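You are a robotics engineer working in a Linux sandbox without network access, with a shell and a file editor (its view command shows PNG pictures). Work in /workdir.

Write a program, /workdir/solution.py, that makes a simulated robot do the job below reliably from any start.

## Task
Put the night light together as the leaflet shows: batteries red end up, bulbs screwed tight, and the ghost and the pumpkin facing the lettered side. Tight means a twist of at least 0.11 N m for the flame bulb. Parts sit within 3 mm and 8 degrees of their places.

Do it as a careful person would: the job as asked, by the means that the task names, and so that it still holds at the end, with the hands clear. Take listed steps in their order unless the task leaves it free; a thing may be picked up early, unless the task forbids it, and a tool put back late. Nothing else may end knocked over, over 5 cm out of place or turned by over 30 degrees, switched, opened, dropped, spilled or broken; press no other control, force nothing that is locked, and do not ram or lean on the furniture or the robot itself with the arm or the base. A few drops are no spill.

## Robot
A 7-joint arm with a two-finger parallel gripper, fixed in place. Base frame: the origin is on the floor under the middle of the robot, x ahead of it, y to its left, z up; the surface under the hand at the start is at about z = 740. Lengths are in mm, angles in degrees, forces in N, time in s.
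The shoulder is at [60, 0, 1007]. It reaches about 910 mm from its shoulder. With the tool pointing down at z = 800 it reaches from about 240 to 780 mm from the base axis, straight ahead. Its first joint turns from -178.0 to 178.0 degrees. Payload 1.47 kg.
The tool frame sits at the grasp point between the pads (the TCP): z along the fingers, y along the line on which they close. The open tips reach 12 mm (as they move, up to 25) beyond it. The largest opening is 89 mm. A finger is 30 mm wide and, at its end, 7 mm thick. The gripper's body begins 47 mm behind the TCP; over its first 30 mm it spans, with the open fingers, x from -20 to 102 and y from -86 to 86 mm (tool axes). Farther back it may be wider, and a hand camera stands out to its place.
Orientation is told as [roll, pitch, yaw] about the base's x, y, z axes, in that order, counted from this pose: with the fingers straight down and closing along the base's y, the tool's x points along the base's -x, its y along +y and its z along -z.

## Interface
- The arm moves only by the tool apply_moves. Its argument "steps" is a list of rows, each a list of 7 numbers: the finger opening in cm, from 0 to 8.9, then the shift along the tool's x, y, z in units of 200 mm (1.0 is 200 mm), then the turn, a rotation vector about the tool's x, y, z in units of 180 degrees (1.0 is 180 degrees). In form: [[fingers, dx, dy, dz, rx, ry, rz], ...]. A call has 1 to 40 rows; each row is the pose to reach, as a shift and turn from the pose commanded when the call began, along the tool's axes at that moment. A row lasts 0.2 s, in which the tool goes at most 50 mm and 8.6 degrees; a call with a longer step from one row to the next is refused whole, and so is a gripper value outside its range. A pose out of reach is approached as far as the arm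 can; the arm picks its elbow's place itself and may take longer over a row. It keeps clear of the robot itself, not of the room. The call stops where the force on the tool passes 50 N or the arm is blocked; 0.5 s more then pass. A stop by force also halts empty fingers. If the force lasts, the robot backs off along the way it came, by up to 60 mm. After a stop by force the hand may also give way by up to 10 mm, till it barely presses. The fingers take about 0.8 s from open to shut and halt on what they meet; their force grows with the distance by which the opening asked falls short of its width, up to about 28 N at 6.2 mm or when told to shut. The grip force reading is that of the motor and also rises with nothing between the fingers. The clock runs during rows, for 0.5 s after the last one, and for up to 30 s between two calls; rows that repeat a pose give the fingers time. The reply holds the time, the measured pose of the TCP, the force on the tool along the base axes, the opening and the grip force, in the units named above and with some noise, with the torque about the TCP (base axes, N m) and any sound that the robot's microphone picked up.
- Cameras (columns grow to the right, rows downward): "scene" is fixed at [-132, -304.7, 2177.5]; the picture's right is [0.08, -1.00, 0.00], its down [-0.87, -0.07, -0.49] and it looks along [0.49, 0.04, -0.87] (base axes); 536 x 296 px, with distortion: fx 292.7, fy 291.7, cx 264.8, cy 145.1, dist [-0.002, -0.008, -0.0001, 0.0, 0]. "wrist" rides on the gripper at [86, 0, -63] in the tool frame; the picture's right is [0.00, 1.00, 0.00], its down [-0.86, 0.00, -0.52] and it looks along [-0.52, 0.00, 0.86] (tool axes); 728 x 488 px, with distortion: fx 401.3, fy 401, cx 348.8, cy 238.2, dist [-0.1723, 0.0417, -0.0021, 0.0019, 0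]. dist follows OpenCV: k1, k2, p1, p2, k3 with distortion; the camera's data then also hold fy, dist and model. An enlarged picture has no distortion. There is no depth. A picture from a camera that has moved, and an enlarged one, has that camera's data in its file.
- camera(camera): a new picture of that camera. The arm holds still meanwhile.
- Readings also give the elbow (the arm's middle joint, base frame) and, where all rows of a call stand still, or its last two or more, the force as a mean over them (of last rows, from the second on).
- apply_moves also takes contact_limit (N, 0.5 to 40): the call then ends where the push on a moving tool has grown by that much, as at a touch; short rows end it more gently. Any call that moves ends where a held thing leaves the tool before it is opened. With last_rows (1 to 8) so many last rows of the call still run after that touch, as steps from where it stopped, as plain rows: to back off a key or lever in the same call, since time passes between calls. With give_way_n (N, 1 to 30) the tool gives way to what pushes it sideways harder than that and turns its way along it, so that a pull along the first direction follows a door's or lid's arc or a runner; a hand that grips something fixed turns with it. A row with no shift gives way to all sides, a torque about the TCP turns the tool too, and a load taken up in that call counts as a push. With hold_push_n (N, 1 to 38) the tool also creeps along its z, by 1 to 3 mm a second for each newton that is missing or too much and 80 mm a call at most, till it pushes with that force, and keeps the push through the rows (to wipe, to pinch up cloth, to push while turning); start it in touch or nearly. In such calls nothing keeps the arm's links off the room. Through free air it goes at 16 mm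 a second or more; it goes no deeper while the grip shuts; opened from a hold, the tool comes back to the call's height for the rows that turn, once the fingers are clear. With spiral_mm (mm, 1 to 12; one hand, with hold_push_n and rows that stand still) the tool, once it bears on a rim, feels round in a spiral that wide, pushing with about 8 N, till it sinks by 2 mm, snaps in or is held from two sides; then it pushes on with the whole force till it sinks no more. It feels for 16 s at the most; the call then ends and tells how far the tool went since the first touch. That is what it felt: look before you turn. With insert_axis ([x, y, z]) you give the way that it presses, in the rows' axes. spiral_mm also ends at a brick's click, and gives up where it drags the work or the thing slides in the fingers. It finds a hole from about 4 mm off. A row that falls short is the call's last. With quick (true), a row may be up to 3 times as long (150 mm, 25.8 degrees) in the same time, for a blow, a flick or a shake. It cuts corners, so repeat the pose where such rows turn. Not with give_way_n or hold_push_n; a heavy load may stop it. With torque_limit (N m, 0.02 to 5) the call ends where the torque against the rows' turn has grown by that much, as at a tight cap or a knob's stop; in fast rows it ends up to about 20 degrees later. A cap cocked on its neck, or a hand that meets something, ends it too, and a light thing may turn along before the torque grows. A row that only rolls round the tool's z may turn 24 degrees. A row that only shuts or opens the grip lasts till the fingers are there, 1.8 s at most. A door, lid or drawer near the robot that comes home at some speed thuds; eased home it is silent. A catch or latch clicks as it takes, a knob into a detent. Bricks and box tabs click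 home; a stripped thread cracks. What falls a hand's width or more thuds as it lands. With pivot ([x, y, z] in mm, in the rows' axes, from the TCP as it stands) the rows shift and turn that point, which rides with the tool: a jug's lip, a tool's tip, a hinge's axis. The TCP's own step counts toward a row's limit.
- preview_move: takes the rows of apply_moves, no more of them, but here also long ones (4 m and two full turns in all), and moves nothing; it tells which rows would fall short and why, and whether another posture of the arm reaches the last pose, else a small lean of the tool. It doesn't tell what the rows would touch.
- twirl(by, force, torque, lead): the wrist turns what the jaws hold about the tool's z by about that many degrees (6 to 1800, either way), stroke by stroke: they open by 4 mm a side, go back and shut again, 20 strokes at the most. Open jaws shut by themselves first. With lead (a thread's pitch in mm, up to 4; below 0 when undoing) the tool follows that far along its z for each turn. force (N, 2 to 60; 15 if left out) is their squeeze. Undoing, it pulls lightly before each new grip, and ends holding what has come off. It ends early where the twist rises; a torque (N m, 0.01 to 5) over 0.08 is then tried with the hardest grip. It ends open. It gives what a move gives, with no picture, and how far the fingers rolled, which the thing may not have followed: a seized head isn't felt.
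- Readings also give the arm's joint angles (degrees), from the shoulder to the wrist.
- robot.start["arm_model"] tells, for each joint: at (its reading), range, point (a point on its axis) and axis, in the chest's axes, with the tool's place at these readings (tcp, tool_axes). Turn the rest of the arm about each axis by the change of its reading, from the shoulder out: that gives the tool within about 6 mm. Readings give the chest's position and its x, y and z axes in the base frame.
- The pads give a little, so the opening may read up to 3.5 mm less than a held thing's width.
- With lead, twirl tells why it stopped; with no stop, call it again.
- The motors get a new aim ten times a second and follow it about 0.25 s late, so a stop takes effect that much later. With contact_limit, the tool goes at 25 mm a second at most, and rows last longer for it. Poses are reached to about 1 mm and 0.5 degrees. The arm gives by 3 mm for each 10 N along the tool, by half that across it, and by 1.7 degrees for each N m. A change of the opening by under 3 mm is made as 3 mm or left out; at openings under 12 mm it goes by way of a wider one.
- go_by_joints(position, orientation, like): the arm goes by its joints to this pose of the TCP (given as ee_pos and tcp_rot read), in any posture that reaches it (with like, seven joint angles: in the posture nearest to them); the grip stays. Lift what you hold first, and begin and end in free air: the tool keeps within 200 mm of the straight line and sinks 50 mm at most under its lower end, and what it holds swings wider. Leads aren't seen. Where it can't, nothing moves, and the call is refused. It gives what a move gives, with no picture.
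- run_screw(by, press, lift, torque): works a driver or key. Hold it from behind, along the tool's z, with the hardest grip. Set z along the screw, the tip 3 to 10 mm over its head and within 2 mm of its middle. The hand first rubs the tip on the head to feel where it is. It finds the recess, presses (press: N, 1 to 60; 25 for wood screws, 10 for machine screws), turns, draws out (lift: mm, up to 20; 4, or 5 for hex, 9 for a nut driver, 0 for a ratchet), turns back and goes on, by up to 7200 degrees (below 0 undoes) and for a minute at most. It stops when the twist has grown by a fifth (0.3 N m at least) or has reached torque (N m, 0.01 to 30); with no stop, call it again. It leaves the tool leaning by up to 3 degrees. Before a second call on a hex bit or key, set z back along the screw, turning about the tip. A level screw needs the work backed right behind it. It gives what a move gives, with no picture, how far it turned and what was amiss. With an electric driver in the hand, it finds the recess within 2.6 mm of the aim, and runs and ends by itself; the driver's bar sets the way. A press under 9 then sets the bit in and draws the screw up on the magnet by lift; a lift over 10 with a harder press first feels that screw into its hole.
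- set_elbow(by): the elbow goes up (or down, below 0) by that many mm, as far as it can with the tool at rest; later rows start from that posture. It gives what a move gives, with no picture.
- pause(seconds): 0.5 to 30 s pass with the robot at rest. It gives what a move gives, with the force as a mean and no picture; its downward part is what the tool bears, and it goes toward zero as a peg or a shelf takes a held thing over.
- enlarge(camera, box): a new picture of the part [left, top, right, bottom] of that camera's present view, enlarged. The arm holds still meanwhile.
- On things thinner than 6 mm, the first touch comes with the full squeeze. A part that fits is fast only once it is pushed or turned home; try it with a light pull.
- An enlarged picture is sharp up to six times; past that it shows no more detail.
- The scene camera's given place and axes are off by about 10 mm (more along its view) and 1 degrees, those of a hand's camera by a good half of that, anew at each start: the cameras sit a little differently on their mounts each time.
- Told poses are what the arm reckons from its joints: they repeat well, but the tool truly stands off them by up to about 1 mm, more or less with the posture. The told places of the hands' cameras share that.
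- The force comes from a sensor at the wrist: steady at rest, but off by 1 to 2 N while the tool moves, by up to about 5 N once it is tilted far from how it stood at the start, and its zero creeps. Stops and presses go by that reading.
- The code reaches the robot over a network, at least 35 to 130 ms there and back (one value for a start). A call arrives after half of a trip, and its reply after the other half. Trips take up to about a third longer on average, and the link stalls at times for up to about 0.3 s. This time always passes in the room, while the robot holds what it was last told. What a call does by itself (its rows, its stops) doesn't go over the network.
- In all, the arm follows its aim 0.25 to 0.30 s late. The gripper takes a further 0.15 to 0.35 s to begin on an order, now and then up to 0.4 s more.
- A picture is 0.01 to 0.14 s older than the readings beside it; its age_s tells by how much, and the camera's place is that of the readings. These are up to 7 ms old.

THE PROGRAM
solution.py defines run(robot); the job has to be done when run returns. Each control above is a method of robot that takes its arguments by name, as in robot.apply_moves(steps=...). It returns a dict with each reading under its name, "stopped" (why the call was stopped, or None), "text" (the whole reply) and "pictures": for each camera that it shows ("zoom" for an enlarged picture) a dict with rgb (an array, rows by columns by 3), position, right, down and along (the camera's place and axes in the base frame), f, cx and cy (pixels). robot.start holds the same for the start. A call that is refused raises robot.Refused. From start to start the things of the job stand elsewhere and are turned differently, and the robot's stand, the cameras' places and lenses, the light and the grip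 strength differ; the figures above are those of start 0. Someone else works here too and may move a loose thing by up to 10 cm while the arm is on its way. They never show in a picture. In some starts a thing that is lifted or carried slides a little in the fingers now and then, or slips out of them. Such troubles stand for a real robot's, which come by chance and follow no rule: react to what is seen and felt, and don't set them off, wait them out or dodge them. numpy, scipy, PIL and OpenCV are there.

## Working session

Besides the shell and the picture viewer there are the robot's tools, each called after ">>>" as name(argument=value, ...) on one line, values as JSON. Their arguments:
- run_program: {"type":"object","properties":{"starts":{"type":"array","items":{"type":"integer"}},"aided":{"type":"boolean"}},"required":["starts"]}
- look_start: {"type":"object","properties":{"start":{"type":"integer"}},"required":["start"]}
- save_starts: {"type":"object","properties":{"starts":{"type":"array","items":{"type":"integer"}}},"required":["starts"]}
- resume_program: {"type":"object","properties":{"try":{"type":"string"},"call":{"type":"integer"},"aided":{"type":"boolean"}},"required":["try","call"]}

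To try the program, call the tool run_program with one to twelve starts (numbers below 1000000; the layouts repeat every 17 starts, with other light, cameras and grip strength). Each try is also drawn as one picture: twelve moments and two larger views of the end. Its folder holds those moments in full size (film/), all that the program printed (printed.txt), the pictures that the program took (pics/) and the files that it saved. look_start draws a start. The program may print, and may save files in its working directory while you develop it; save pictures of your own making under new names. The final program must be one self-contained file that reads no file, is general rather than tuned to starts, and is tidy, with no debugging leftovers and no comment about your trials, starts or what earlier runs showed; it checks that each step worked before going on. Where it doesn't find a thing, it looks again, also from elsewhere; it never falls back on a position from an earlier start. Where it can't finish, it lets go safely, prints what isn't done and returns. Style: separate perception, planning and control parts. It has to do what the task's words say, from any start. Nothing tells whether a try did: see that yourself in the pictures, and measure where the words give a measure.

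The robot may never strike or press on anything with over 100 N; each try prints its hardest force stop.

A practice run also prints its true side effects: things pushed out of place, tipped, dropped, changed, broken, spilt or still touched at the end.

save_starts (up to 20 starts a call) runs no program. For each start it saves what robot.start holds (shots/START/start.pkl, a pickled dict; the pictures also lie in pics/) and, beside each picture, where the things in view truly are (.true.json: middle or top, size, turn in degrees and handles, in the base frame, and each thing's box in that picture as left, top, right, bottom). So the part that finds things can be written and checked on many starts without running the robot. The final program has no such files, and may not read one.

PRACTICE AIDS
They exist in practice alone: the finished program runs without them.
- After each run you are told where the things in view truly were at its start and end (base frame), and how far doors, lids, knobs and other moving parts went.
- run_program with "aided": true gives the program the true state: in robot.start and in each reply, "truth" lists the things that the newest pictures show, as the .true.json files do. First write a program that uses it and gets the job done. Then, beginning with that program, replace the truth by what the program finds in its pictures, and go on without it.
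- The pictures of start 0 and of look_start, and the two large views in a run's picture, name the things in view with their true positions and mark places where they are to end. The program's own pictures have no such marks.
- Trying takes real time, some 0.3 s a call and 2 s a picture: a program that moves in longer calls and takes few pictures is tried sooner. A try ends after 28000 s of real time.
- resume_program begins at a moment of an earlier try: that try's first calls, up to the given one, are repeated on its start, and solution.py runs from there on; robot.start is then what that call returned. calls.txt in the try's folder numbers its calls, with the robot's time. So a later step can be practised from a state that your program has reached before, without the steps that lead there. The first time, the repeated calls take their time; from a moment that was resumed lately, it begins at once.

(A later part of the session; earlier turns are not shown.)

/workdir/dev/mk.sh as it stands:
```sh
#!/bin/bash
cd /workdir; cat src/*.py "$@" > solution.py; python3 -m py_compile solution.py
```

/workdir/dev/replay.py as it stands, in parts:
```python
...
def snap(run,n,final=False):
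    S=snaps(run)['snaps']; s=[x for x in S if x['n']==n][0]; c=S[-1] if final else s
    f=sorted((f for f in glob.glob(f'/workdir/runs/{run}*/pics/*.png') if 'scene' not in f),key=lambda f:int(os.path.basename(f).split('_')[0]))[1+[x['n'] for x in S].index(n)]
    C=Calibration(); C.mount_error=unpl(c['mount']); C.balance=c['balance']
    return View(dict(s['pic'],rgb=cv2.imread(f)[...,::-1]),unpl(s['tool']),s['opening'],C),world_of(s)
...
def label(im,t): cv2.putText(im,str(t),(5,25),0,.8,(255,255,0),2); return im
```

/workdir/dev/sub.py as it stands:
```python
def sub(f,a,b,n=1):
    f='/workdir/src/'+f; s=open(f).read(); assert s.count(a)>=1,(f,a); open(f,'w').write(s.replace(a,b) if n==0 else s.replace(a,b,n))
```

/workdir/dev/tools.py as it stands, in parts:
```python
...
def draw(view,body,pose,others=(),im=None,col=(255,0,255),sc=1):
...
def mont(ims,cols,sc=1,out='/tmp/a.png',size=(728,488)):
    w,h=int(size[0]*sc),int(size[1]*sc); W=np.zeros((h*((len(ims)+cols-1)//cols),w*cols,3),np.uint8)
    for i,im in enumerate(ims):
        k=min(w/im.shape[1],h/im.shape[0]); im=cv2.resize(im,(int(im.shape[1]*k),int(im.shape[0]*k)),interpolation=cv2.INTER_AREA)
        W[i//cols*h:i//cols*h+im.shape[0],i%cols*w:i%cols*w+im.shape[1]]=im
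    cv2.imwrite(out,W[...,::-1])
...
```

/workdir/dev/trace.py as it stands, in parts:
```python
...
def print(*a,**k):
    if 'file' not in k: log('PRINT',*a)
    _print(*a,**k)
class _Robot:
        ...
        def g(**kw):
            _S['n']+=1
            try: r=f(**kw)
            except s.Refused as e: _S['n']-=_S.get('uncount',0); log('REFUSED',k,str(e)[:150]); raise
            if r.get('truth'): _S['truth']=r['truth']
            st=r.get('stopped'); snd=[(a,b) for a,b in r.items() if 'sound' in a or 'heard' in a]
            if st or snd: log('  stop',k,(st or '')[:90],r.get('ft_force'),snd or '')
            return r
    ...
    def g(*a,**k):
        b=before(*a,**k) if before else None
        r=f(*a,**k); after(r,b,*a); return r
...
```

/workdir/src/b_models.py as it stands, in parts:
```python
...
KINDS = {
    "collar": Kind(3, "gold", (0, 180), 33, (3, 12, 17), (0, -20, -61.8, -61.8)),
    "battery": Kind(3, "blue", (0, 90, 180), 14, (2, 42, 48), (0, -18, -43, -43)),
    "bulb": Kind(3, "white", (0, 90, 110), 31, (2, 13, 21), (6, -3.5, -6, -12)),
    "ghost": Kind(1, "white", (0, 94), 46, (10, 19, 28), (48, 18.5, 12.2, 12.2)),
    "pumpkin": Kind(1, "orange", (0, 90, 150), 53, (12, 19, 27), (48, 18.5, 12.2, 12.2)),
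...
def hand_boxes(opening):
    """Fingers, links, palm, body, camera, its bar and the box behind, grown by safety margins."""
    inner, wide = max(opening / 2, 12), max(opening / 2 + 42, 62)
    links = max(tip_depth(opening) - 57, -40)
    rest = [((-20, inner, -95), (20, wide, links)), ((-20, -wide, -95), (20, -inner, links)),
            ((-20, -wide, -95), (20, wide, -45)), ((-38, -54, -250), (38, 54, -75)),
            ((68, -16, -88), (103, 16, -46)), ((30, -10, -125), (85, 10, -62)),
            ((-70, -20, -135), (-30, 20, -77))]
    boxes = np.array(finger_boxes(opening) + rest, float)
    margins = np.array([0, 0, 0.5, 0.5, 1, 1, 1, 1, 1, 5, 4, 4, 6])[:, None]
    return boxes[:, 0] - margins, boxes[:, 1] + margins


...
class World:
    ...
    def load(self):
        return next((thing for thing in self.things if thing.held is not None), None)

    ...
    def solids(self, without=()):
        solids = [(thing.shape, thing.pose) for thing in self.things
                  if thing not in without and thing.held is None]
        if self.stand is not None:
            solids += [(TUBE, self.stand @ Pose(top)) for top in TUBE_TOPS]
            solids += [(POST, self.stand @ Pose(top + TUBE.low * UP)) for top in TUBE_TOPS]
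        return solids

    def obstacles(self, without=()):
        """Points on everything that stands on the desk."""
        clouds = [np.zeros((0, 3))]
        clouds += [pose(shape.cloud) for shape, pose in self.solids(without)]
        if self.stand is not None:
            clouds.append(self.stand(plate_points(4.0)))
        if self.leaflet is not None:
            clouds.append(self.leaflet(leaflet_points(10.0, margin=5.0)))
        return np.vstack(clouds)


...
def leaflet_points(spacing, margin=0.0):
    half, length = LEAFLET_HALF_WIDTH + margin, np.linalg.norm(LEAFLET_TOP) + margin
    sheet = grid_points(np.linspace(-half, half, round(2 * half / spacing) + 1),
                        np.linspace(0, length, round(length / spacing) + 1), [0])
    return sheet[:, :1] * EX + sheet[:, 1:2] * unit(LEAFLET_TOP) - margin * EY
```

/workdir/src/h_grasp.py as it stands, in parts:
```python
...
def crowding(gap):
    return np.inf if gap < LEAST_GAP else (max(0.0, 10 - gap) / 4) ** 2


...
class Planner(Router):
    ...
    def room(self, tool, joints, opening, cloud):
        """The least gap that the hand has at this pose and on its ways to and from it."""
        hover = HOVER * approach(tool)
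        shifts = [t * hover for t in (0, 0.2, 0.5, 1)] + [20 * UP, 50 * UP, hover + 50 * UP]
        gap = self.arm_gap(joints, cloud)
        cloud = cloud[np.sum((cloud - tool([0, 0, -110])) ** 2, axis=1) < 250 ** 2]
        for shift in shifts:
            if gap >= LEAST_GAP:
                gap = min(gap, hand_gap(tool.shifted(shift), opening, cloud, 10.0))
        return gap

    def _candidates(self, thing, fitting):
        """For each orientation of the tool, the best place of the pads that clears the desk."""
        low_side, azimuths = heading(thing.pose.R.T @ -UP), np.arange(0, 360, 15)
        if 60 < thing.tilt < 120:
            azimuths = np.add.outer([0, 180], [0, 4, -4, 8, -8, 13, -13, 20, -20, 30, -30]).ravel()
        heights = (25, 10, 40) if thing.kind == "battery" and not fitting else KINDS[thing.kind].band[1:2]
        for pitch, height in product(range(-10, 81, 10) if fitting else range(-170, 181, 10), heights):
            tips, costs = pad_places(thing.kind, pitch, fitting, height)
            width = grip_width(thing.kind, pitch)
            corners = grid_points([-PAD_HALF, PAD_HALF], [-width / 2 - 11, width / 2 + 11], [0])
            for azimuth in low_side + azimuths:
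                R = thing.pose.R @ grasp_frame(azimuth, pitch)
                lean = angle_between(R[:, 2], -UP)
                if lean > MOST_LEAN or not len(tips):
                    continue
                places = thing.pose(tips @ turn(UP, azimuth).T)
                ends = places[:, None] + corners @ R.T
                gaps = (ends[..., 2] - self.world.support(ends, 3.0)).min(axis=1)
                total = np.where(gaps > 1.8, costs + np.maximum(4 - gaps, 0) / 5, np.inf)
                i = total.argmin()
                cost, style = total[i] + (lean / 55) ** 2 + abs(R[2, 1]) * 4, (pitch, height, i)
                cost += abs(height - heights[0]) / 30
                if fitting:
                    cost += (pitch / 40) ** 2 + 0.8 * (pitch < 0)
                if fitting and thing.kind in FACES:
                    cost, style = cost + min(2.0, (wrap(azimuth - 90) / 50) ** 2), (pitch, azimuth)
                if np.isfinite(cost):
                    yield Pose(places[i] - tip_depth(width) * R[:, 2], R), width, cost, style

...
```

```bash
cd /workdir; python3 - <<'E'
exec(open('/workdir/dev/sub.py').read())
sub('b_models.py','1, 1, 1, 1, 1, 5, 4, 4, 6]','1, 1, 1, 1, 1, 3, 2, 2, 3]')
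sub('b_models.py','leaflet_points(10.0, margin=5.0)','leaflet_points(10.0, margin=2.0)')
sub('h_grasp.py','(max(0.0, 10 - gap) / 4) ** 2','(max(0.0, 12 - gap) / 4.5) ** 2')
sub('h_grasp.py','opening, cloud, 10.0))','opening, cloud, 12.0))')
sub('h_grasp.py','''        heights = (25, 10, 40) if thing.kind == "battery" and not fitting else KINDS[thing.kind].band[1:2]
''','''        heights = KINDS[thing.kind].band[1:2]
        if thing.kind == "battery" and not fitting:
            heights = (25, 14, 36, 6, 44)
''')
E
export OMP_NUM_THREADS=1 OPENBLAS_NUM_THREADS=1; (python3 dev/t_plan.py 0 > /tmp/p0 2>&1 & python3 dev/t_plan.py 1 > /tmp/p1 2>&1; wait); cat /tmp/p0 /tmp/p1; dev/mk.sh dev/trace.py
```

```text
011_start0 [] 8
011_start3 ['PARK bulb c2.7 l0 p-90 o45 ->90 2s', 'bulb1 c2.9 l40 p40 o45', 'ghost0 c4.3 l10 p-10 o60'] 8
012_start5 [] 10
012_start11 ['PARK battery c12.2 l10 p80 o28 ->90 4s', 'battery1 c7.9 l80 p80 o28', 'PARK bulb c3.1 l10 p-100 o45 ->90 1s', 'bulb1 c2.9 l30 p30 o45'] 10
012_start14 ['PARK battery c3.5 l0 p-90 o28 ->90 3s', 'battery1 c4.8 l30 p30 o28', 'PARK bulb c3.0 l0 p-90 o45 ->90 1s', 'bulb1 c4.6 l50 p50 o45', 'PARK ghost c1.8 l40 p-40 o60 ->0 1s', 'ghost0 c0.3 l0 p0 o60'] 11
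012_start16 ['PARK bulb c3.6 l30 p120 o45 ->90 2s', 'bulb1 c3.9 l50 p50 o45'] 8
012_start1 ['PARK bulb c3.0 l10 p-80 o45 ->90 2s', 'bulb2 c3.1 l50 p50 o45', 'PARK bulb c4.4 l0 p-90 o45 ->90 2s', 'bulb1 c3.8 l50 p50 o45', 'PARK ghost c2.4 l40 p-40 o60 ->0 1s', 'ghost0 c1.1 l0 p0 o60'] 13
012_start4 ['PARK battery c3.3 l0 p-90 o28 ->90 6s', 'battery1 c5.1 l30 p30 o28', 'PARK bulb c9.3 l30 p-60 o38 ->90 3s', 'bulb1 c2.9 l40 p40 o45'] 16
012_start7 ['PARK bulb c2.6 l0 p-90 o45 ->90 1s', 'bulb1 c3.3 l40 p40 o45'] 7
012_start12 ['PARK bulb c2.8 l10 p-100 o45 ->90 3s', 'bulb2 c2.9 l40 p40 o45', 'PARK bulb c6.3 l40 p-130 o45 ->90 2s', 'bulb1 c2.9 l40 p40 o45'] 12
012_start15 ['PARK battery c4.2 l10 p-100 o28 ->90 5s', 'battery1 c6.6 l80 p80 o28', 'PARK bulb c2.5 l10 p-80 o45 ->90 2s', 'bulb2 c2.9 l40 p40 o45', 'PARK bulb c4.2 l20 p-130 o45 ->110 1s', 'bulb1 c3.6 l50 p50 o45'] 14
```

>>> run_program(starts=[11,14,4,1], aided=true)

```text
start 11: the program ran to its end; ended at 822 s after 295 calls; force stops 0; side effects: none; picture: runs/015_start11/film.png
truly, at the start (base frame, mm): candle stand middle [448.0, 352.0, 809.0], turned -53.0 degrees; drip collar middle [380.0, 250.0, 755.0], turned -124.0 degrees; battery middle [544.0, 433.0, 747.0], turned 137.0 degrees; drip collar middle [168.0, 441.0, 755.0], turned 38.0 degrees; battery middle [106.0, 460.0, 771.0], turned 100.0 degrees; drip collar middle [304.0, 634.0, 754.0], turned -120.0 degrees; battery middle [142.0, 610.0, 765.0], turned 138.0 degrees; ghost shade middle [785.0, 54.0, 776.0], turned 53.0 degrees; pumpkin shade middle [496.0, 100.0, 774.0], turned 75.0 degrees; candy corn shade middle [641.0, 1.0, 777.0], turned -134.0 degrees; flame bulb middle [473.0, 194.0, 761.0], turned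 -6.0 degrees; flame bulb middle [810.0, 169.0, 755.0], turned 16.0 degrees; flame bulb middle [725.0, -95.0, 755.0], turned 180.0 degrees; lamp board middle [431.0, 275.0, 751.0], turned -45.0 degrees; night light leaflet middle [613.0, 546.0, 873.0], turned -53.0 degrees
truly, at the end (base frame, mm): candle stand middle [448.0, 352.0, 809.0], turned -53.0 degrees; drip collar middle [401.0, 416.0, 795.0], turned -108.0 degrees; battery middle [544.0, 433.0, 747.0], turned 137.0 degrees; drip collar middle [496.0, 287.0, 795.0], turned -16.0 degrees; drip collar middle [448.0, 351.0, 820.0], turned -144.0 degrees; ghost shade middle [400.0, 416.0, 890.0], turned -54.0 degrees; pumpkin shade middle [496.0, 100.0, 774.0], turned 75.0 degrees; candy corn shade middle [496.0, 287.0, 891.0], turned -99.0 degrees; flame bulb middle [496.0, 288.0, 866.0], turned -49.0 degrees; flame bulb middle [810.0, 169.0, 755.0], turned 16.0 degrees; flame bulb middle [400.0, 416.0, 866.0], turned 114.0 degrees; lamp board middle [431.0, 275.0, 751.0], turned -45.0 degrees; night light leaflet middle [613.0, 546.0, 873.0], turned -53.0 degrees
battery, middle tube: the hand has no way to take the part
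battery, middle tube: the hand has no way to take the part
battery, middle tube: the hand has no way to take the part
battery, middle tube: the hand has no way to take the part
battery, middle tube: the hand has no way to take the part
battery, middle tube: the hand has no way to take the part
battery, middle tube: the hand has no way to take the part
battery, middle tube: the hand has no way to take the part
battery, middle tube: the hand has no way to take the part
battery, middle tube: the hand has no way to take the part
Not done: battery on the middle tube, bulb on the middle tube, pumpkin on the middle tube

start 14: the program ran to its end; ended at 1610 s after 767 calls; force stops 0; side effects: none; picture: runs/015_start14/film.png
truly, at the start (base frame, mm): candle stand middle [624.0, 278.0, 809.0], turned 118.0 degrees; drip collar middle [410.0, 381.0, 755.0], turned 177.0 degrees; battery middle [391.0, 253.0, 771.0], turned 46.0 degrees; drip collar middle [332.0, 421.0, 755.0], turned -43.0 degrees; battery middle [145.0, 502.0, 765.0], turned -20.0 degrees; drip collar middle [166.0, 418.0, 755.0], turned 104.0 degrees; battery middle [502.0, 531.0, 747.0], turned 135.0 degrees; ghost shade middle [881.0, 118.0, 776.0], turned -139.0 degrees; pumpkin shade middle [514.0, 127.0, 774.0], turned 26.0 degrees; candy corn shade middle [713.0, 58.0, 777.0], turned -180.0 degrees; flame bulb middle [633.0, 95.0, 761.0], turned 79.0 degrees; flame bulb middle [753.0, -117.0, 761.0], turned 11.0 degrees; flame bulb middle [663.0, 3.0, 761.0], turned -55.0 degrees; lamp board middle [542.0, 229.0, 751.0], turned -43.0 degrees
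truly, at the end (base frame, mm): candle stand middle [625.0, 279.0, 809.0], turned 118.0 degrees; drip collar middle [662.0, 207.0, 795.0], turned 145.0 degrees; drip collar middle [588.0, 349.0, 795.0], turned -100.0 degrees; drip collar middle [625.0, 279.0, 820.0], turned 58.0 degrees; ghost shade middle [662.0, 208.0, 890.0], turned 117.0 degrees; pumpkin shade middle [624.0, 278.0, 913.0], turned 112.0 degrees; candy corn shade middle [588.0, 349.0, 891.0], turned -144.0 degrees; flame bulb middle [588.0, 350.0, 866.0], turned 147.0 degrees; flame bulb middle [625.0, 279.0, 891.0], turned -87.0 degrees; lamp board middle [542.0, 229.0, 751.0], turned -43.0 degrees
collar, middle tube: the collar slipped out of the fingers
pumpkin, middle tube: the pumpkin is turned by -8 degrees
pumpkin, middle tube: the pumpkin doesn't show its face
pumpkin, middle tube: the pumpkin doesn't show its face
pumpkin, middle tube: the pumpkin doesn't show its face
pumpkin, middle tube: the pumpkin doesn't show its face
pumpkin, middle tube: the pumpkin doesn't show its face
pumpkin, middle tube: the pumpkin doesn't show its face
pumpkin, middle tube: the pumpkin doesn't show its face
pumpkin, middle tube: the pumpkin doesn't show its face
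The night light is put together.

start 4: the program ran to its end; ended at 1514 s after 606 calls; force stops 0; side effects: none; picture: runs/015_start4/film.png
truly, at the start (base frame, mm): candle stand middle [538.0, -147.0, 809.0], turned 100.0 degrees; drip collar middle [375.0, -124.0, 755.0], turned -178.0 degrees; battery middle [622.0, 30.0, 765.0], turned -152.0 degrees; drip collar middle [332.0, 129.0, 755.0], turned 80.0 degrees; battery middle [645.0, 177.0, 747.0], turned -90.0 degrees; drip collar middle [415.0, 263.0, 755.0], turned 159.0 degrees; battery middle [336.0, 255.0, 771.0], turned -103.0 degrees; ghost shade middle [413.0, -423.0, 776.0], turned 126.0 degrees; pumpkin shade middle [363.0, -208.0, 774.0], turned 92.0 degrees; candy corn shade middle [592.0, -435.0, 777.0], turned 158.0 degrees; flame bulb middle [455.0, -330.0, 761.0], turned 37.0 degrees; flame bulb middle [631.0, -508.0, 755.0], turned -153.0 degrees; flame bulb middle [586.0, -577.0, 761.0], turned -158.0 degrees
truly, at the end (base frame, mm): candle stand middle [540.0, -146.0, 809.0], turned 99.0 degrees; drip collar middle [540.0, -146.0, 820.0], turned 158.0 degrees; drip collar middle [527.0, -68.0, 795.0], turned 52.0 degrees; drip collar middle [553.0, -225.0, 795.0], turned 86.0 degrees; ghost shade middle [414.0, -423.0, 776.0], turned 126.0 degrees; pumpkin shade middle [363.0, -208.0, 774.0], turned 92.0 degrees; candy corn shade middle [527.0, -67.0, 891.0], turned -177.0 degrees; flame bulb middle [553.0, -225.0, 866.0], turned -81.0 degrees; flame bulb middle [540.0, -146.0, 891.0], turned -130.0 degrees; flame bulb middle [526.0, -68.0, 866.0], turned 51.0 degrees; lamp board middle [449.0, -160.0, 751.0], turned -90.0 degrees; night light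 leaflet middle [756.0, -232.0, 873.0], turned -89.0 degrees
collar, right tube: the collar slipped out of the fingers
collar, middle tube: the collar slipped out of the fingers
bulb, middle tube: the fingers missed the bulb
ghost, left tube: the ghost wasn't where it had been seen
ghost, left tube: the ghost wasn't where it had been seen
ghost, left tube: there is no place to look from
ghost, left tube: there is no place to look from
ghost, left tube: there is no place to look from
ghost, left tube: there is no place to look from
ghost, left tube: there is no place to look from
ghost, left tube: there is no place to look from
ghost, left tube: there is no place to look from
ghost, left tube: there is no place to look from
pumpkin, middle tube: the pumpkin wasn't where it had been seen
pumpkin, middle tube: the pumpkin wasn't where it had been seen
pumpkin, middle tube: the pumpkin wasn't where it had been seen
pumpkin, middle tube: the pumpkin wasn't where it had been seen
pumpkin, middle tube: the pumpkin wasn't where it had been seen
pumpkin, middle tube: the pumpkin wasn't where it had been seen
pumpkin, middle tube: the pumpkin wasn't where it had been seen
pumpkin, middle tube: the pumpkin wasn't where it had been seen
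pumpkin, middle tube: the pumpkin wasn't where it had been seen
pumpkin, middle tube: the pumpkin wasn't where it had been seen
Not done: ghost on the left tube, pumpkin on the middle tube

start 1: the program ran to its end; ended at 1147 s after 438 calls; force stops 0; side effects: none; picture: runs/015_start1/film.png
truly, at the start (base frame, mm): candle stand middle [564.0, 317.0, 809.0], turned -28.0 degrees; drip collar middle [412.0, 265.0, 755.0], turned -167.0 degrees; battery middle [295.0, 292.0, 771.0], turned 1.0 degrees; drip collar middle [373.0, 589.0, 755.0], turned -29.0 degrees; battery middle [280.0, 423.0, 771.0], turned 50.0 degrees; drip collar middle [222.0, 527.0, 755.0], turned -107.0 degrees; battery middle [158.0, 455.0, 771.0], turned -116.0 degrees; ghost shade middle [911.0, -88.0, 770.0], turned -112.0 degrees; pumpkin shade middle [535.0, 101.0, 774.0], turned 64.0 degrees; candy corn shade middle [611.0, -28.0, 777.0], turned -135.0 degrees; flame bulb middle [689.0, 98.0, 761.0], turned -5.0 degrees; flame bulb middle [679.0, -44.0, 761.0], turned 66.0 degrees; flame bulb middle [820.0, 134.0, 761.0], turned -79.0 degrees; lamp board middle [515.0, 236.0, 751.0], turned -46.0 degrees
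truly, at the end (base frame, mm): candle stand middle [564.0, 316.0, 809.0], turned -28.0 degrees; drip collar middle [635.0, 279.0, 795.0], turned -180.0 degrees; drip collar middle [564.0, 317.0, 820.0], turned -72.0 degrees; drip collar middle [493.0, 355.0, 795.0], turned -112.0 degrees; ghost shade middle [493.0, 354.0, 890.0], turned -30.0 degrees; pumpkin shade middle [563.0, 316.0, 914.0], turned -28.0 degrees; candy corn shade middle [635.0, 278.0, 891.0], turned -103.0 degrees; flame bulb middle [493.0, 354.0, 866.0], turned 99.0 degrees; flame bulb middle [564.0, 316.0, 891.0], turned -92.0 degrees; flame bulb middle [634.0, 279.0, 866.0], turned -88.0 degrees; lamp board middle [515.0, 236.0, 751.0], turned -46.0 degrees; night light leaflet middle [709.0, 478.0, 873.0], turned -45.0 degrees
bulb, left tube: the bulb slipped out of the fingers
The night light is put together.
```

```bash
cd /workdir; tail -qn1 runs/015_*/dev.log; grep -n "STEP battery 1" -A9 runs/015_start11/dev.log | head -14 | cut -c1-200; echo; grep -n "STEP ghost" -A7 runs/015_start4/dev.log | head -24| cut -c1-200;  grep -n "STEP pump" -A6 runs/015_start4/dev.log | head -10| cut -c1-200; echo; grep "STEP pump" -A60 runs/015_start14/dev.log | head -62| cut -c1-150
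```

```text
 438  1147s END real 1755
 295   822s END real 1205
 767  1610s END real 2491
 606  1514s END real 2020
68: 137   284s STEP battery 1 real 364 cpu 39
69- 137   284s GRASP battery 1 None
70- 141   299s  find_stand 2 0.85 (array([447.2, 352.3, 746.7]), np.float64(-53.1))
71- 141   299s  parts 2 [('battery', [-31.0, 191.0], 89)] missing []
72- 141   299s PRINT battery, middle tube: the hand has no way to take the part
73: 141   299s STEP battery 1 real 386 cpu 50
74- 141   299s GRASP battery 1 None
75- 145   311s  find_stand 2 0.83 (array([447.3, 352.3, 746.4]), np.float64(-53.1))
76- 145   311s  parts 2 [('battery', [-31.0, 191.0], 92)] missing []
77- 145   311s PRINT battery, middle tube: the hand has no way to take the part
78: 145   311s STEP battery 1 real 403 cpu 57
79- 145   311s GRASP battery 1 None
80- 149   323s  find_stand 2 0.83 (array([447.4, 352.3, 746.7]), np.float64(-53.1))
81- 149   323s  parts 2 [('battery', [-31.0, 191.0], 92)] missing []

218: 443  1134s STEP ghost 0 real 1685 cpu 90
219- 446  1142s  relocate ghost False 0.4 [0. 0. 0.] err [-0.7 -2.   1.4] tilt 0/0 yaw -4
220- 453  1155s  untwist [ -9.8 -24.  -44.2 133.8  13.1  43.6 -62.4] [-54.8 -18.   -4.5 122.9  29.6  59.6 -71.4]
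221- 457  1159s  find_stand 4 0.88 (array([ 540.4, -146.7,  750.8]), np.float64(99.5))
222- 457  1159s  parts 4 [('ghost', [263.0, -37.0], 0)] missing []
223- 457  1159s PRINT ghost, left tube: the ghost wasn't where it had been seen
224: 457  1159s STEP ghost 0 real 1710 cpu 94
225- 460  1169s  relocate ghost True 0.79 [ 0.9 -2.5  3.5] err [ 0.7 -2.3  4.3] tilt 2/0 yaw -126
226- 460  1169s  face ghost False -180 err [ 0.7 -2.3  4.3] tilt 2/0 yaw 54
227- 464  1182s  relocate ghost True 0.53 [-0.5  0.6 -3.2] err [ 0.4 -2.7  1.1] tilt 0/0 yaw 54
228- 464  1182s  face ghost False -83 err [ 0.4 -2.7  1.1] tilt 0/0 yaw -29
229- 467  1189s  relocate ghost False 0.43 [0. 0. 0.] err [ 0.4 -2.7  1.1] tilt 0/0 yaw -29
230- 471  1195s  find_stand 2 0.91 (array([ 540.8, -146.4,  750.7]), np.float64(99.5))
231- 471  1195s  parts 2 [('ghost', [616.0, 202.0], 91)] missing []
--
233: 471  1195s STEP ghost 0 real 1740 cpu 97
234- 471  1195s PRINT ghost, left tube: there is no place to look from
235: 471  1195s STEP ghost 0 real 1740 cpu 98
236- 471  1195s PRINT ghost, left tube: there is no place to look from
237: 471  1195s STEP ghost 0 real 1740 cpu 98
238- 471  1195s PRINT ghost, left tube: there is no place to look from
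239: 471  1195s STEP ghost 0 real 1740 cpu 98
240- 471  1195s PRINT ghost, left tube: there is no place to look from
241: 471  1195s STEP ghost 0 real 1741 cpu 98
260: 490  1238s STEP pumpkin 1 real 1792 cpu 101
261- 494  1249s  relocate pumpkin False 0.49 [0. 0. 0.] err [ 0.3 -1.1  2.6] tilt 0/0 yaw 0
262- 499  1260s  untwist [-16.  -45.7 -37.4 148.3  -3.4  47.4 -48.3] [-54.1 -28.4  -5.7 131.3  28.   61.3 -70.1]
263- 501  1261s  find_stand 2 0.85 (array([ 540.8, -146.5,  751.3]), np.float64(99.3))
264- 501  1261s  parts 2 [('pumpkin', [47.0, -87.0], 0)] missing []
265- 501  1261s PRINT pumpkin, middle tube: the pumpkin wasn't where it had been seen
266: 501  1261s STEP pumpkin 1 real 1811 cpu 103
267- 504  1270s  relocate pumpkin True 0.5 [0.2 1.2 0.3] err [1.7 1.5 1.1] tilt 1/0 yaw -92
268- 504  1270s  face pumpkin False 179 err [1.7 1.5 1.1] tilt 1/0 yaw 87
269- 508  1285s  relocate pumpkin False 0.45 [0. 0. 0.] err [1.7 1.5 1.1] tilt 1/0 yaw 87

 445  1122s STEP pumpkin 1 real 1816 cpu 71
 449  1133s  relocate pumpkin True 0.78 [ 0.2  1.  -0.2] err [-1.1  2.8 -0.4] tilt 0/0 yaw -58
 449  1133s  face pumpkin False 61 err [-1.1  2.8 -0.4] tilt 0/0 yaw 3
 452  1140s  relocate pumpkin True 0.82 [-0.2 -1.   0.7] err [-1.3  1.9  0.3] tilt 0/0 yaw 3
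 452  1140s  face pumpkin True -2 err [-1.3  1.9  0.3] tilt 0/0 yaw 1
 452  1140s GRASP pumpkin 1 ('pumpkin', 'fit', 'cost 0.2 lean 0 pitch 0', array([512.7, 127.9, 774.3]))
 455  1147s  relocate pumpkin True 0.79 [ 0.1 -0.1 -0.4] err [-1.3  1.9 -0. ] tilt 0/0 yaw 1
 459  1155s  grip 52.8 20.3 [0.5 0.8 0. ] [ 40.9  20.6 -24.8 127.3  14.5  35.4  62. ]
 462  1163s  in_hand True 0.71 [ 1.  -1.1  0. ] 1.0
 462  1163s  face pumpkin True -1 err [-0.3  1.5 -0.2] tilt 1/1 yaw -1
 462  1163s  stand True 0.69 [-0.3  0.4 -0.4]
 464  1165s  in_hand True 0.7 [-1.5 -1.2  0.8] 2.3
 464  1165s  face pumpkin True 0 err [-2.2  1.1 -1.8] tilt 2/1 yaw -0
 464  1165s  candle 0.85 [0.9 0.5 1.5]
 467  1167s   stop apply_moves stopped in row 18: the force on the tool changed by as much as was asked; the commanded po [-0.1, 0.1, 0.5] 
 469  1172s   stop apply_moves stopped in row 14: the force on the tool changed by as much as was asked; the commanded po [-1.4, -0.2, 0.6] 
 471  1178s  lower True [ 0.   0.4 12.9] [-2.8 -1.   1.7] [ 37.2  34.5 -14.1  77.7   6.2  68.7 -12.2]
 474  1181s  candle 0.87 [0.9 0.8 1.2]
 474  1181s  on_tube pumpkin True 0.05 [-0.4  0.7 11.4] err [-0.9  1.8  0.7] tilt 0/0 yaw 9
 474  1181s  face pumpkin False 0 err [-0.9  1.8  0.7] tilt 0/0 yaw 9
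 476  1184s  candle 0.89 [ 0.1 -0.1  0.5]
 476  1184s  on_tube pumpkin True 0.8 [-0.4  0.3 11.8] err [-0.5  1.9  1.6] tilt 0/0 yaw 9
 476  1184s  face pumpkin False 0 err [-0.5  1.9  1.6] tilt 0/0 yaw 9
 478  1186s  candle 0.95 [-0.3 -0.  -0.1]
 478  1186s  on_tube pumpkin True 0.05 [-0.4  0.6 11.6] err [-1.1  1.8  1.3] tilt 0/0 yaw 9
 478  1186s  face pumpkin False 0 err [-1.1  1.8  1.3] tilt 0/0 yaw 9
 480  1190s  candle 0.79 [ 0.1 -0.5 -0.2]
 480  1190s  on_tube pumpkin True 0.84 [-0.2  1.1 11.1] err [-1.3  1.2  0.6] tilt 1/0 yaw 9
 480  1190s  face pumpkin True -8 err [-1.3  1.2  0.6] tilt 1/0 yaw 1
 480  1190s PRINT pumpkin, middle tube: the pumpkin is turned by -8 degrees
 480  1190s STEP pumpkin 1 real 1909 cpu 76
 480  1190s GRASP pumpkin 1 ('pumpkin', 'fit', 'cost 0.2 lean 1 pitch -0', array([622.7, 279.2, 913.6]))
 482  1194s  relocate pumpkin True 0.92 [-0.   0.2 -0.9] err [-1.3  1.4 -0.3] tilt 0/0 yaw 1
 486  1203s  grip 53.2 24.6 [ 0.2 -0.1  0.3] [ 35.6  34.5 -13.2  78.1   8.7  68.7   2.6]
 489  1206s  in_hand True 0.49 [-2.1 -0.1  1.1] 0.7
 489  1206s  face pumpkin True -1 err [-2.4  0.9 -1.5] tilt 1/1 yaw -0
 489  1206s  stand True 0.7 [-0.5 -0.2 -1. ]
 491  1208s  in_hand True 0.77 [ 1.  -0.5 -0.9] 2.8
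 491  1208s  face pumpkin True 0 err [-0.4  1.4 -0.7] tilt 3/0 yaw 0
 491  1208s  candle 0.86 [0.5 0.5 0.8]
 494  1210s   stop apply_moves stopped in row 28: the force on the tool changed by as much as was asked; the commanded po [-0.8, -0.3, 0.4] 
 496  1218s  lower True [-0.3  0.9 11.4] [-1.1 -0.1  1.1] [ 34.2  31.6 -10.6  82.8   6.7  63.5  -4.8]
 499  1221s  candle 0.89 [0.6 0.7 0.9]
 499  1221s  on_tube pumpkin True 0.79 [-0.8  0.3 10.5] err [-1.2  1.6 -0.2] tilt 0/0 yaw 1
 499  1221s  face pumpkin False 0 err [-1.2  1.6 -0.2] tilt 0/0 yaw 1
 501  1223s  candle 0.92 [ 0.1 -0.1  0.6]
 501  1223s  on_tube pumpkin True 0.85 [-0.8  0.3 10.6] err [-1.1  1.5  0.4] tilt 0/0 yaw 1
 501  1223s  face pumpkin False 0 err [-1.1  1.5  0.4] tilt 0/0 yaw 1
 503  1226s  candle 0.94 [-0.1  0.2 -0.3]
 503  1226s  on_tube pumpkin True 0.8 [-1.1 -0.3 11.2] err [-0.9  1.8  0.7] tilt 0/0 yaw 1
 503  1226s  face pumpkin False 0 err [-0.9  1.8  0.7] tilt 0/0 yaw 1
 505  1230s  candle 0.8 [-0.1 -0.3 -0.1]
 505  1230s  on_tube pumpkin True 0.79 [-0.3 -0.1 11.1] err [-1.2  1.8  0.6] tilt 1/0 yaw 1
 505  1230s  face pumpkin False 0 err [-1.2  1.8  0.6] tilt 1/0 yaw 1
 505  1230s  on_tube pumpkin True 0.8 [-0.3 -0.1 11.1] err [-1.2  1.8  0.6] tilt 1/0 yaw 1
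 505  1230s PRINT pumpkin, middle tube: the pumpkin doesn't show its face
 505  1230s STEP pumpkin 1 real 1963 cpu 80
 507  1233s  relocate pumpkin True 0.84 [ 0.1 -0.5 -0.4] err [-1.1  1.6  0.2] tilt 0/0 yaw 1
 507  1233s  face pumpkin False -1 err [-1.1  1.6  0.2] tilt 0/0 yaw -0
 509  1235s  relocate pumpkin True 0.83 [-0.1  0.4  0.1] err [-1.2  1.9  0.3] tilt 0/0 yaw -0
 509  1235s  face pumpkin False 0 err [-1.2  1.9  0.3] tilt 0/0 yaw -0
 511  1236s  relocate pumpkin True 0.84 [-0.1 -0.4 -0.1] err [-1.3  1.6  0.2] tilt 0/0 yaw -0
```

```bash
cd /workdir; for r in 1 4 11 14; do echo == $r; grep -E "calibrate|find_stand" runs/015_start$r/dev.log | head -4 | cut -c1-120;  grep -E "relocate" runs/015_start$r/dev.log | head -9 | cut -c12-120; done; grep -B9 -A4 "slipped\|missed" runs/015_start4/dev.log | cut -c1-170
```

```text
== 1
  19    27s  calibrate 5 [-4.1  0.6  2.1] [-0.1  0.1 -0.1]
  19    27s  find_stand 5 0.98 (array([564.8, 317.5, 743.7]), np.float64(-28.2))
  30    50s  calibrate 10 [-4.3  2.1 -0.5] [-0.1  0.1 -0.1]
  30    50s  find_stand 10 0.97 (array([564. , 316.9, 746.2]), np.float64(-28.1))
  relocate collar True 0.85 [ 0.3 -0.2  1. ] err [0.8 0.8 1.2] tilt 0/0
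  relocate collar True 0.85 [-0.2 -0.5 -0.6] err [-0.4 -0.  -0.1] tilt 0/0
  relocate collar True 0.85 [ 0.5 -0.5  0.6] err [1.  0.  0.7] tilt 1/0
  relocate battery True 0.87 [ 0.1 -0.3 -0.1] err [-0.  -0.3  0. ] tilt 0/0
  relocate battery True 0.77 [ 0.8 -0.5 -0.2] err [ 1.2  0.5 -0.1] tilt 0/0
  relocate battery True 0.9 [ 0.2 -0.  -0.1] err [-0.   0.5  0.1] tilt 0/0
  relocate bulb True 1.0 [ 2.9 -1.8  0.7] err [ 0.1  0.4 -0. ] tilt 90/90
  relocate bulb True 0.96 [0.7 2.8 0.8] err [0.5 0.6 1.1] tilt 90/90
  relocate bulb True 1.0 [-0.1  0.2  0.1] err [0.2 0.2 0.9] tilt 90/90
== 4
  21    31s  calibrate 5 [  0.8   1.3 -23.4] [-0.2 -0.7  0.5]
  21    31s  find_stand 5 0.54 (array([ 539.9, -146.7,  753.3]), np.float64(99.6))
  32    56s  calibrate 10 [ 0.4  5.8 -1.6] [ 0.2 -0.6  0.5]
  32    56s  find_stand 10 0.76 (array([ 539.5, -147.6,  750.1]), np.float64(99.7))
  relocate collar True 0.84 [0.3 0.2 4.7] err [1.3 2.6 7.3] tilt 0/0
  relocate collar True 0.85 [-0.7 -0.  -0.3] err [0.6 2.6 7. ] tilt 0/0
  relocate collar True 0.84 [-0.1 -0.2 -0.5] err [0.5 2.4 6.6] tilt 1/0
  relocate collar True 0.58 [ 2.5 -0.1  1.5] err [ 1.6 -0.2  1.7] tilt 1/0
  relocate collar True 0.58 [ 1.1 -1.7 -0.7] err [1.5 0.4 0.9] tilt 1/0
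  relocate collar True 0.75 [1.  0.  0.8] err [3.2 0.  0.8] tilt 1/0
  relocate collar True 0.63 [ 1.5 -0.5  2.1] err [ 1.6 -0.2  1.9] tilt 1/0
  relocate battery True 0.65 [ 4.  -2.9 -1. ] err [ 3.7  0.1 -0.1] tilt 0/0
  relocate battery True 0.57 [-2.8  1.3  0.2] err [0.8 1.3 0.1] tilt 0/0
== 11
  21    32s  calibrate 5 [6.  1.2 0.6] [ 0.5 -0.6 -0. ]
  21    32s  find_stand 5 0.94 (array([446.9, 349. , 754.3]), np.float64(-52.9))
  32    54s  calibrate 10 [ 2.3 -3.   7.4] [ 0.1 -0.4  0.1]
  32    54s  find_stand 10 0.98 (array([447.1, 352.2, 746.3]), np.float64(-53.0))
  relocate collar True 0.8 [ 0.3 -0.6 -0.7] err [-0.4  0.1  0.4] tilt 0/0
  relocate collar True 0.81 [-0.2  0.   0.1] err [-2.  -0.  -0.1] tilt 0/0
  relocate collar True 0.87 [ 1.   0.6 -0.5] err [-0.1  1.   0.1] tilt 14/15
  relocate battery True 0.94 [ 0.5 -0.8  0.1] err [-0.6 -0.6  0.1] tilt 0/0
  relocate battery True 0.67 [ 0.5 -0.2 -0.1] err [-0.3 -0.2 -0. ] tilt 1/0
  relocate bulb True 1.0 [ 0.2 -0.5  0.4] err [-1.1  1.1  1.2] tilt 90/90
  relocate bulb True 0.92 [ 0.7  3.2 -0.4] err [-1.4  0.4  0. ] tilt 90/90
  relocate ghost True 1.0 [ 1.3 -1.   1.6] err [-0.4 -0.7  2.2] tilt 0/0 yaw 21
  relocate ghost True 0.99 [-0.7  0.1 -0.6] err [-1.2 -0.6  1.6] tilt 0/0 yaw 0
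== 14
  16    23s  calibrate 5 [ 2.7  4.7 48.9] [ 0.1  0.  -0. ]
  16    23s  find_stand 5 0.29 None
  27    42s  calibrate 4 [ 3.7 -0.4  0.7] [0.9 0.  0. ]
  27    42s  find_stand 4 0.89 (array([629.4, 286.4, 747.5]), np.float64(117.7))
  relocate collar True 0.85 [-0.6  0.3 -1. ] err [-2.3  1.6 -1.1] tilt 0/0
  relocate collar True 0.84 [-0.7 -0.3 -0.5] err [-2.5  1.6 -0.9] tilt 0/0
  relocate collar True 0.77 [ 0.5 -0.3  1. ] err [-1.4 -0.1 -1.3] tilt 3/0
  relocate collar True 0.86 [ 0.3 -1.   2. ] err [-0.7  0.6  0. ] tilt 0/0
  relocate battery True 0.56 [-0.4 -0.  -0.2] err [-1.7  0.8 -0.1] tilt 0/0
  relocate battery True 0.76 [-0.4  0.3 -0.1] err [-1.1  1.6 -0.1] tilt 0/0
  relocate battery True 0.66 [ 0.3  1.5 -0.2] err [-1.   1.8  0.5] tilt 89/90
  relocate battery True 0.79 [ 3.2  3.6 -0.8] err [-1.1  0.5 -0.6] tilt 89/90
  relocate bulb True 1.0 [2.4 0.9 0.6] err [-0.4  2.7  0.3] tilt 89/90
  85   182s   stop apply_moves stopped in row 23: the force on the tool changed by as much as was asked; the commanded po [-0.2, -1.4, -0.3] 
  88   198s  lower True [  0.1   0.6 -62.3] [ 0.2 -1.7  0.1] [ -0.8  26.1 -26.5 109.9  17.8  47.6 -87.9]
  91   201s  candle 0.94 [0.1 0.5 0.4]
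  91   201s  on_tube collar True 1.0 [  0.3  -0.1 -61.2] err [2.2 1.  6.7] tilt 0/0
  91   201s STEP collar 2 real 266 cpu 44
  91   201s GRASP collar 2 ('collar', 'fit', 'cost 1.8 lean 0 pitch -0', array([ 374. , -124.1,  755.1]))
  94   208s  relocate collar True 0.58 [ 2.5 -0.1  1.5] err [ 1.6 -0.2  1.7] tilt 1/0
  98   217s  grip 32.8 19.6 [-0.2 -0.   0.1] [  5.8  -1.4 -27.5 155.3  -2.3  26.3  -6.7]
  99   217s   stop apply_moves stopped in row 4: the held thing left the tool; the commanded pose is now the measured one [0.5, -0.3, 0.3] 
 100   219s PRINT collar, right tube: the collar slipped out of the fingers
 100   219s STEP collar 2 real 284 cpu 45
 100   219s GRASP collar 2 ('collar', 'fit', 'cost 2.4 lean 0 pitch -0', array([332.4, 131. , 756.7]))
 104   228s  relocate collar True 0.58 [ 1.1 -1.7 -0.7] err [1.5 0.4 0.9] tilt 1/0
 108   237s  grip 32.8 17.4 [ 0.3  0.1 -0.6] [ 42.1  -7.6 -17.8 162.5  -6.8  25.2 -61.7]
--
 126   270s  on_tube collar True 1.0 [ -0.4  -0.3 -61.3] err [3.1 1.7 6.4] tilt 0/0
 126   270s STEP collar 1 real 383 cpu 47
 131   279s  untwist [ -5.2 -62.1 -35.6 156.9 -19.2  50.6 -24.2] [-40.3 -29.5  -6.1 133.6  24.5  54.  -57.3]
 133   282s  find_stand 2 0.9 (array([ 540.1, -146.7,  751.5]), np.float64(99.6))
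 133   282s  parts 2 [('collar', [-37.0, -74.0], 0)] missing []
 133   282s GRASP collar 1 ('collar', 'fit', 'cost 1.8 lean 0 pitch -0', array([ 377.1, -123.9,  755. ]))
 137   294s  relocate collar True 0.75 [1.  0.  0.8] err [3.2 0.  0.8] tilt 1/0
 141   303s  grip 32.4 16.2 [ 0.4 -0.1 -0.5] [-51.7  -0.9  30.4 155.2   1.9  25.6 128.5]
 143   305s   stop apply_moves stopped in row 5: the held thing left the tool; the commanded pose is now the measured one [0.3, -0.1, 0.5] [('heard', 'thud')]
 144   307s PRINT collar, middle tube: the collar slipped out of the fingers
 144   307s STEP collar 1 real 424 cpu 50
 149   317s  find_stand 2 0.9 (array([ 539.6, -146.5,  751.6]), np.float64(99.6))
 149   317s  parts 2 [('collar', [-39.0, -74.0], 0)] missing []
 149   317s GRASP collar 1 ('collar', 'fit', 'cost 1.8 lean 0 pitch -0', array([ 377. , -121.8,  754.9]))
--
 364   802s  on_tube bulb True 0.92 [ 0.4  0.2 -6.3] err [3.4 2.5 5.8] tilt 0/0
 370   878s  twirl False 1060.0 [-2.7 -2.4 -5.6]
 371   878s   stop twirl the twist at the wrist rose to the torque asked for [0.3, -0.4, 0.3] 
 371   901s  twirl True 10.0 [0.4 0.  0. ]
 374   903s  candle 0.87 [ 0.5 -2.2  0.3]
 374   903s  on_tube bulb True 0.95 [  0.3   0.1 -12.1] err [4.2 0.3 6.4] tilt 0/0
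 374   903s STEP bulb 1 real 1352 cpu 82
 374   903s GRASP bulb 1 ('bulb', 'fit', 'cost 5.3 lean 53 pitch 30', array([ 631.7, -509.6,  761.8]))
 377   914s  relocate bulb True 0.89 [-2.4  2.5  3.5] err [-0.9 -1.4  6.7] tilt 90/90
 380   919s PRINT bulb, middle tube: the fingers missed the bulb
 380   919s STEP bulb 1 real 1364 cpu 83
 380   919s GRASP bulb 1 ('bulb', 'PARK', 'cost 9.3 lean 40 pitch 50', array([ 630.1, -509.4,  761.7]))
 383   929s  untwist [-68.9  65.7  45.   39.1  -1.9  70.5 -80.4] [-53.2  -6.   -2.7 111.6  41.8  70.9 -97.9]
 386   938s  relocate bulb True 0.99 [0.8 0.7 0.3] err [-0.1 -0.7  7.1] tilt 90/90
```

```bash
cd /workdir; cat > /tmp/t.py <<'E'
exec(open('/workdir/dev/replay.py').read())
ims=[]
for run,n,kind in (('015_start4',446,'ghost'),('015_start4',467,'ghost'),('015_start4',494,'pumpkin'),('015_start14',474,'pumpkin'),('015_start14',501,'pumpkin'),('015_start14',464,'pumpkin')):
    v,W=snap(run,n); t=[t for t in W.things if t.kind==kind][0]
    ims.append(label(draw(v,t.body,t.pose,W.solids(without=[t])),n))
mont(ims,3,.8)
E
export OMP_NUM_THREADS=1; python3 /tmp/t.py
```

```text
(no output)
```

View /tmp/a.png

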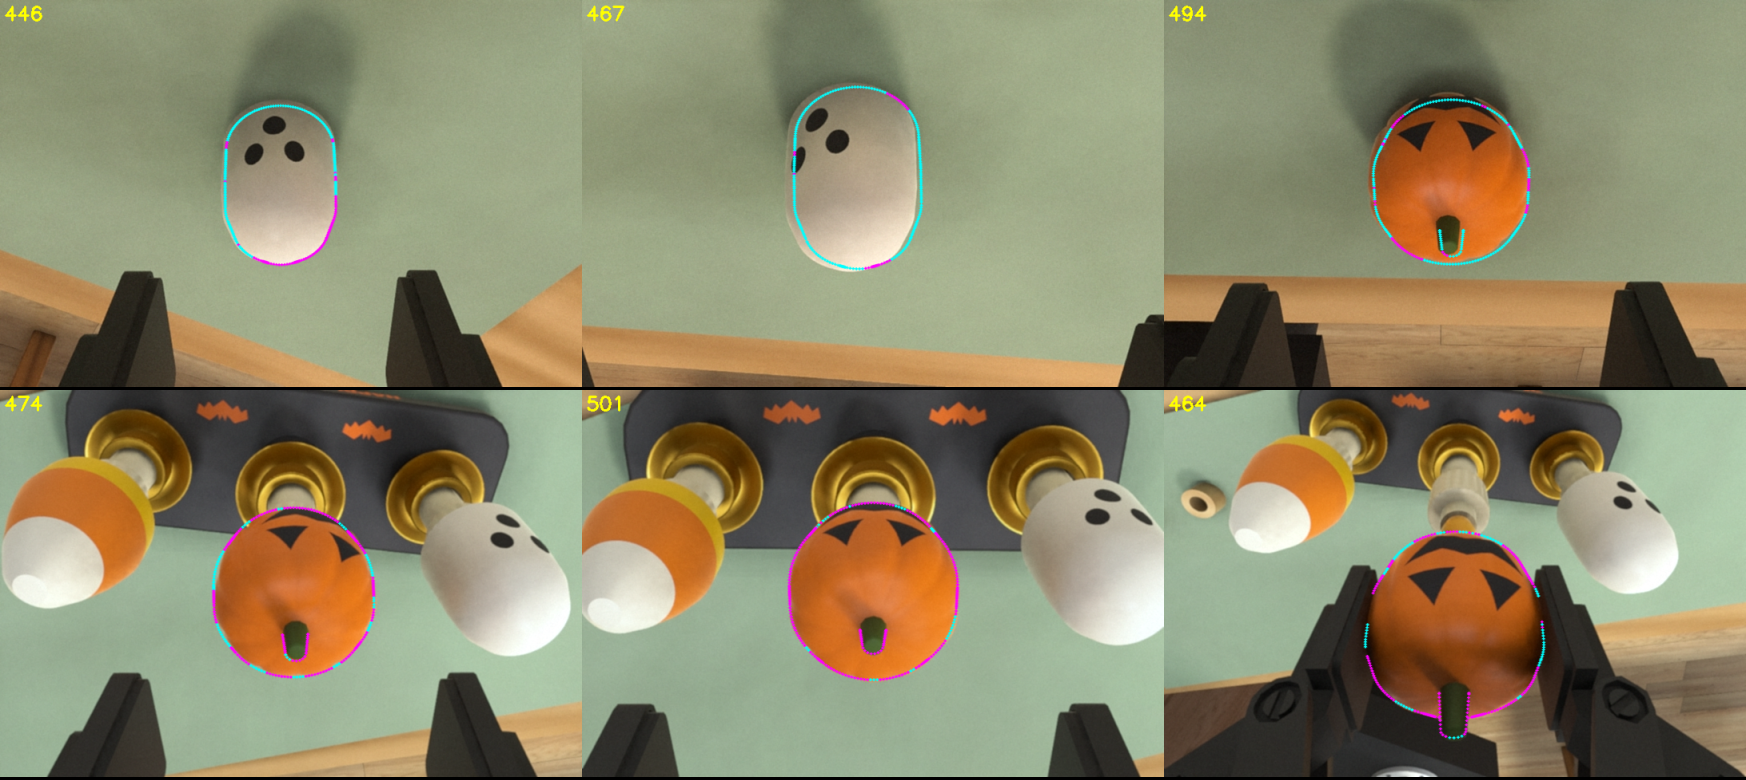

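>>> save_starts(starts=[100,101,102,103,104,105,106,107,108,109,110,111,112,113,114,115,116])

```text
shots/100: start.pkl, pics/000_scene.true.json, pics/000_wrist.true.json
shots/101: start.pkl, pics/000_scene.true.json, pics/000_wrist.true.json
shots/102: start.pkl, pics/000_scene.true.json, pics/000_wrist.true.json
shots/103: start.pkl, pics/000_scene.true.json, pics/000_wrist.true.json
shots/104: start.pkl, pics/000_scene.true.json, pics/000_wrist.true.json
shots/105: start.pkl, pics/000_scene.true.json, pics/000_wrist.true.json
shots/106: start.pkl, pics/000_scene.true.json, pics/000_wrist.true.json
shots/107: start.pkl, pics/000_scene.true.json, pics/000_wrist.true.json
shots/108: start.pkl, pics/000_scene.true.json, pics/000_wrist.true.json
shots/109: start.pkl, pics/000_scene.true.json, pics/000_wrist.true.json
shots/110: start.pkl, pics/000_scene.true.json, pics/000_wrist.true.json
shots/111: start.pkl, pics/000_scene.true.json, pics/000_wrist.true.json
shots/112: start.pkl, pics/000_scene.true.json, pics/000_wrist.true.json
shots/113: start.pkl, pics/000_scene.true.json, pics/000_wrist.true.json
shots/114: start.pkl, pics/000_scene.true.json, pics/000_wrist.true.json
shots/115: start.pkl, pics/000_scene.true.json, pics/000_wrist.true.json
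shots/116: start.pkl, pics/000_scene.true.json, pics/000_wrist.true.json
```

```bash
cd /workdir; python3 - <<'E'
import json,glob,pickle,numpy as np
def th(n):
    o=[]
    for f in glob.glob(f'shots/{n}/pics/*.true.json'): o+=json.load(open(f))['things']
    return o
for n in range(100,117):
    a,b=th(n),th(n%17); g=lambda T,k:[(t['centre'],t['yaw'],t['foot_top_z']) for t in T if k in t['name']][:1]
    st=pickle.load(open(f'shots/{n}/start.pkl','rb'))
    print(n,n%17,g(a,'stand'),g(b,'stand'),g(a,'board')[0][2] if g(a,'board') else '',st['chest position'][2],round(st['pictures']['wrist']['f']))
E
```

```text
100 15 [([459.0, -210.0, 809.0], -90.0, [746.0, 873.0])] [([459.0, -210.0, 809.0], -90.0, [746.0, 873.0])] [740.0, 762.0] 1007.1 401
101 16 [([367.0, 424.0, 809.0], -45.0, [746.0, 873.0])] [([367.0, 424.0, 809.0], -45.0, [746.0, 873.0])] [740.0, 762.0] 1007.0 401
102 0 [([561.0, 163.0, 809.0], -132.0, [746.0, 873.0])] [([561.0, 163.0, 809.0], -132.0, [746.0, 873.0])] [740.0, 762.0] 1006.7 401
103 1 [([564.0, 317.0, 809.0], -28.0, [746.0, 873.0])] [([564.0, 317.0, 809.0], -28.0, [746.0, 873.0])]  1006.8 401
104 2 [([359.0, 189.0, 809.0], -60.0, [746.0, 873.0])] [([359.0, 189.0, 809.0], -60.0, [746.0, 873.0])]  1006.9 401
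105 3 [([515.0, -144.0, 809.0], -88.0, [746.0, 873.0])] [([515.0, -144.0, 809.0], -88.0, [746.0, 873.0])] [740.0, 762.0] 1006.9 401
106 4 [([538.0, -147.0, 809.0], 100.0, [746.0, 873.0])] [([538.0, -147.0, 809.0], 100.0, [746.0, 873.0])] [740.0, 762.0] 1007.1 401
107 5 [([509.0, -110.0, 809.0], -90.0, [746.0, 873.0])] [([509.0, -110.0, 809.0], -90.0, [746.0, 873.0])] [740.0, 762.0] 1006.9 401
108 6 [([438.0, 353.0, 809.0], -45.0, [746.0, 873.0])] [([438.0, 353.0, 809.0], -45.0, [746.0, 873.0])] [740.0, 762.0] 1006.9 401
109 7 [([558.0, -195.0, 809.0], -101.0, [746.0, 873.0])] [([558.0, -195.0, 809.0], -101.0, [746.0, 873.0])] [740.0, 762.0] 1007.0 401
110 8 [([327.0, -98.0, 809.0], -67.0, [746.0, 873.0])] [([327.0, -98.0, 809.0], -67.0, [746.0, 873.0])] [740.0, 762.0] 1007.1 401
111 9 [([478.0, 312.0, 809.0], -45.0, [746.0, 873.0])] [([478.0, 312.0, 809.0], -45.0, [746.0, 873.0])] [740.0, 762.0] 1007.0 401
112 10 [([548.0, -239.0, 809.0], 82.0, [746.0, 873.0])] [([548.0, -240.0, 809.0], 82.0, [746.0, 873.0])]  1007.0 401
113 11 [([448.0, 352.0, 809.0], -53.0, [746.0, 873.0])] [([448.0, 352.0, 809.0], -53.0, [746.0, 873.0])]  1007.0 401
114 12 [([529.0, 404.0, 809.0], 128.0, [746.0, 873.0])] [([529.0, 404.0, 809.0], 128.0, [746.0, 873.0])] [740.0, 762.0] 1007.0 401
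115 13 [([505.0, 320.0, 809.0], 152.0, [746.0, 873.0])] [([505.0, 320.0, 809.0], 152.0, [746.0, 873.0])] [740.0, 762.0] 1007.1 401
116 14 [([624.0, 278.0, 809.0], 118.0, [746.0, 873.0])] [([624.0, 278.0, 809.0], 118.0, [746.0, 873.0])]  1007.0 401
```

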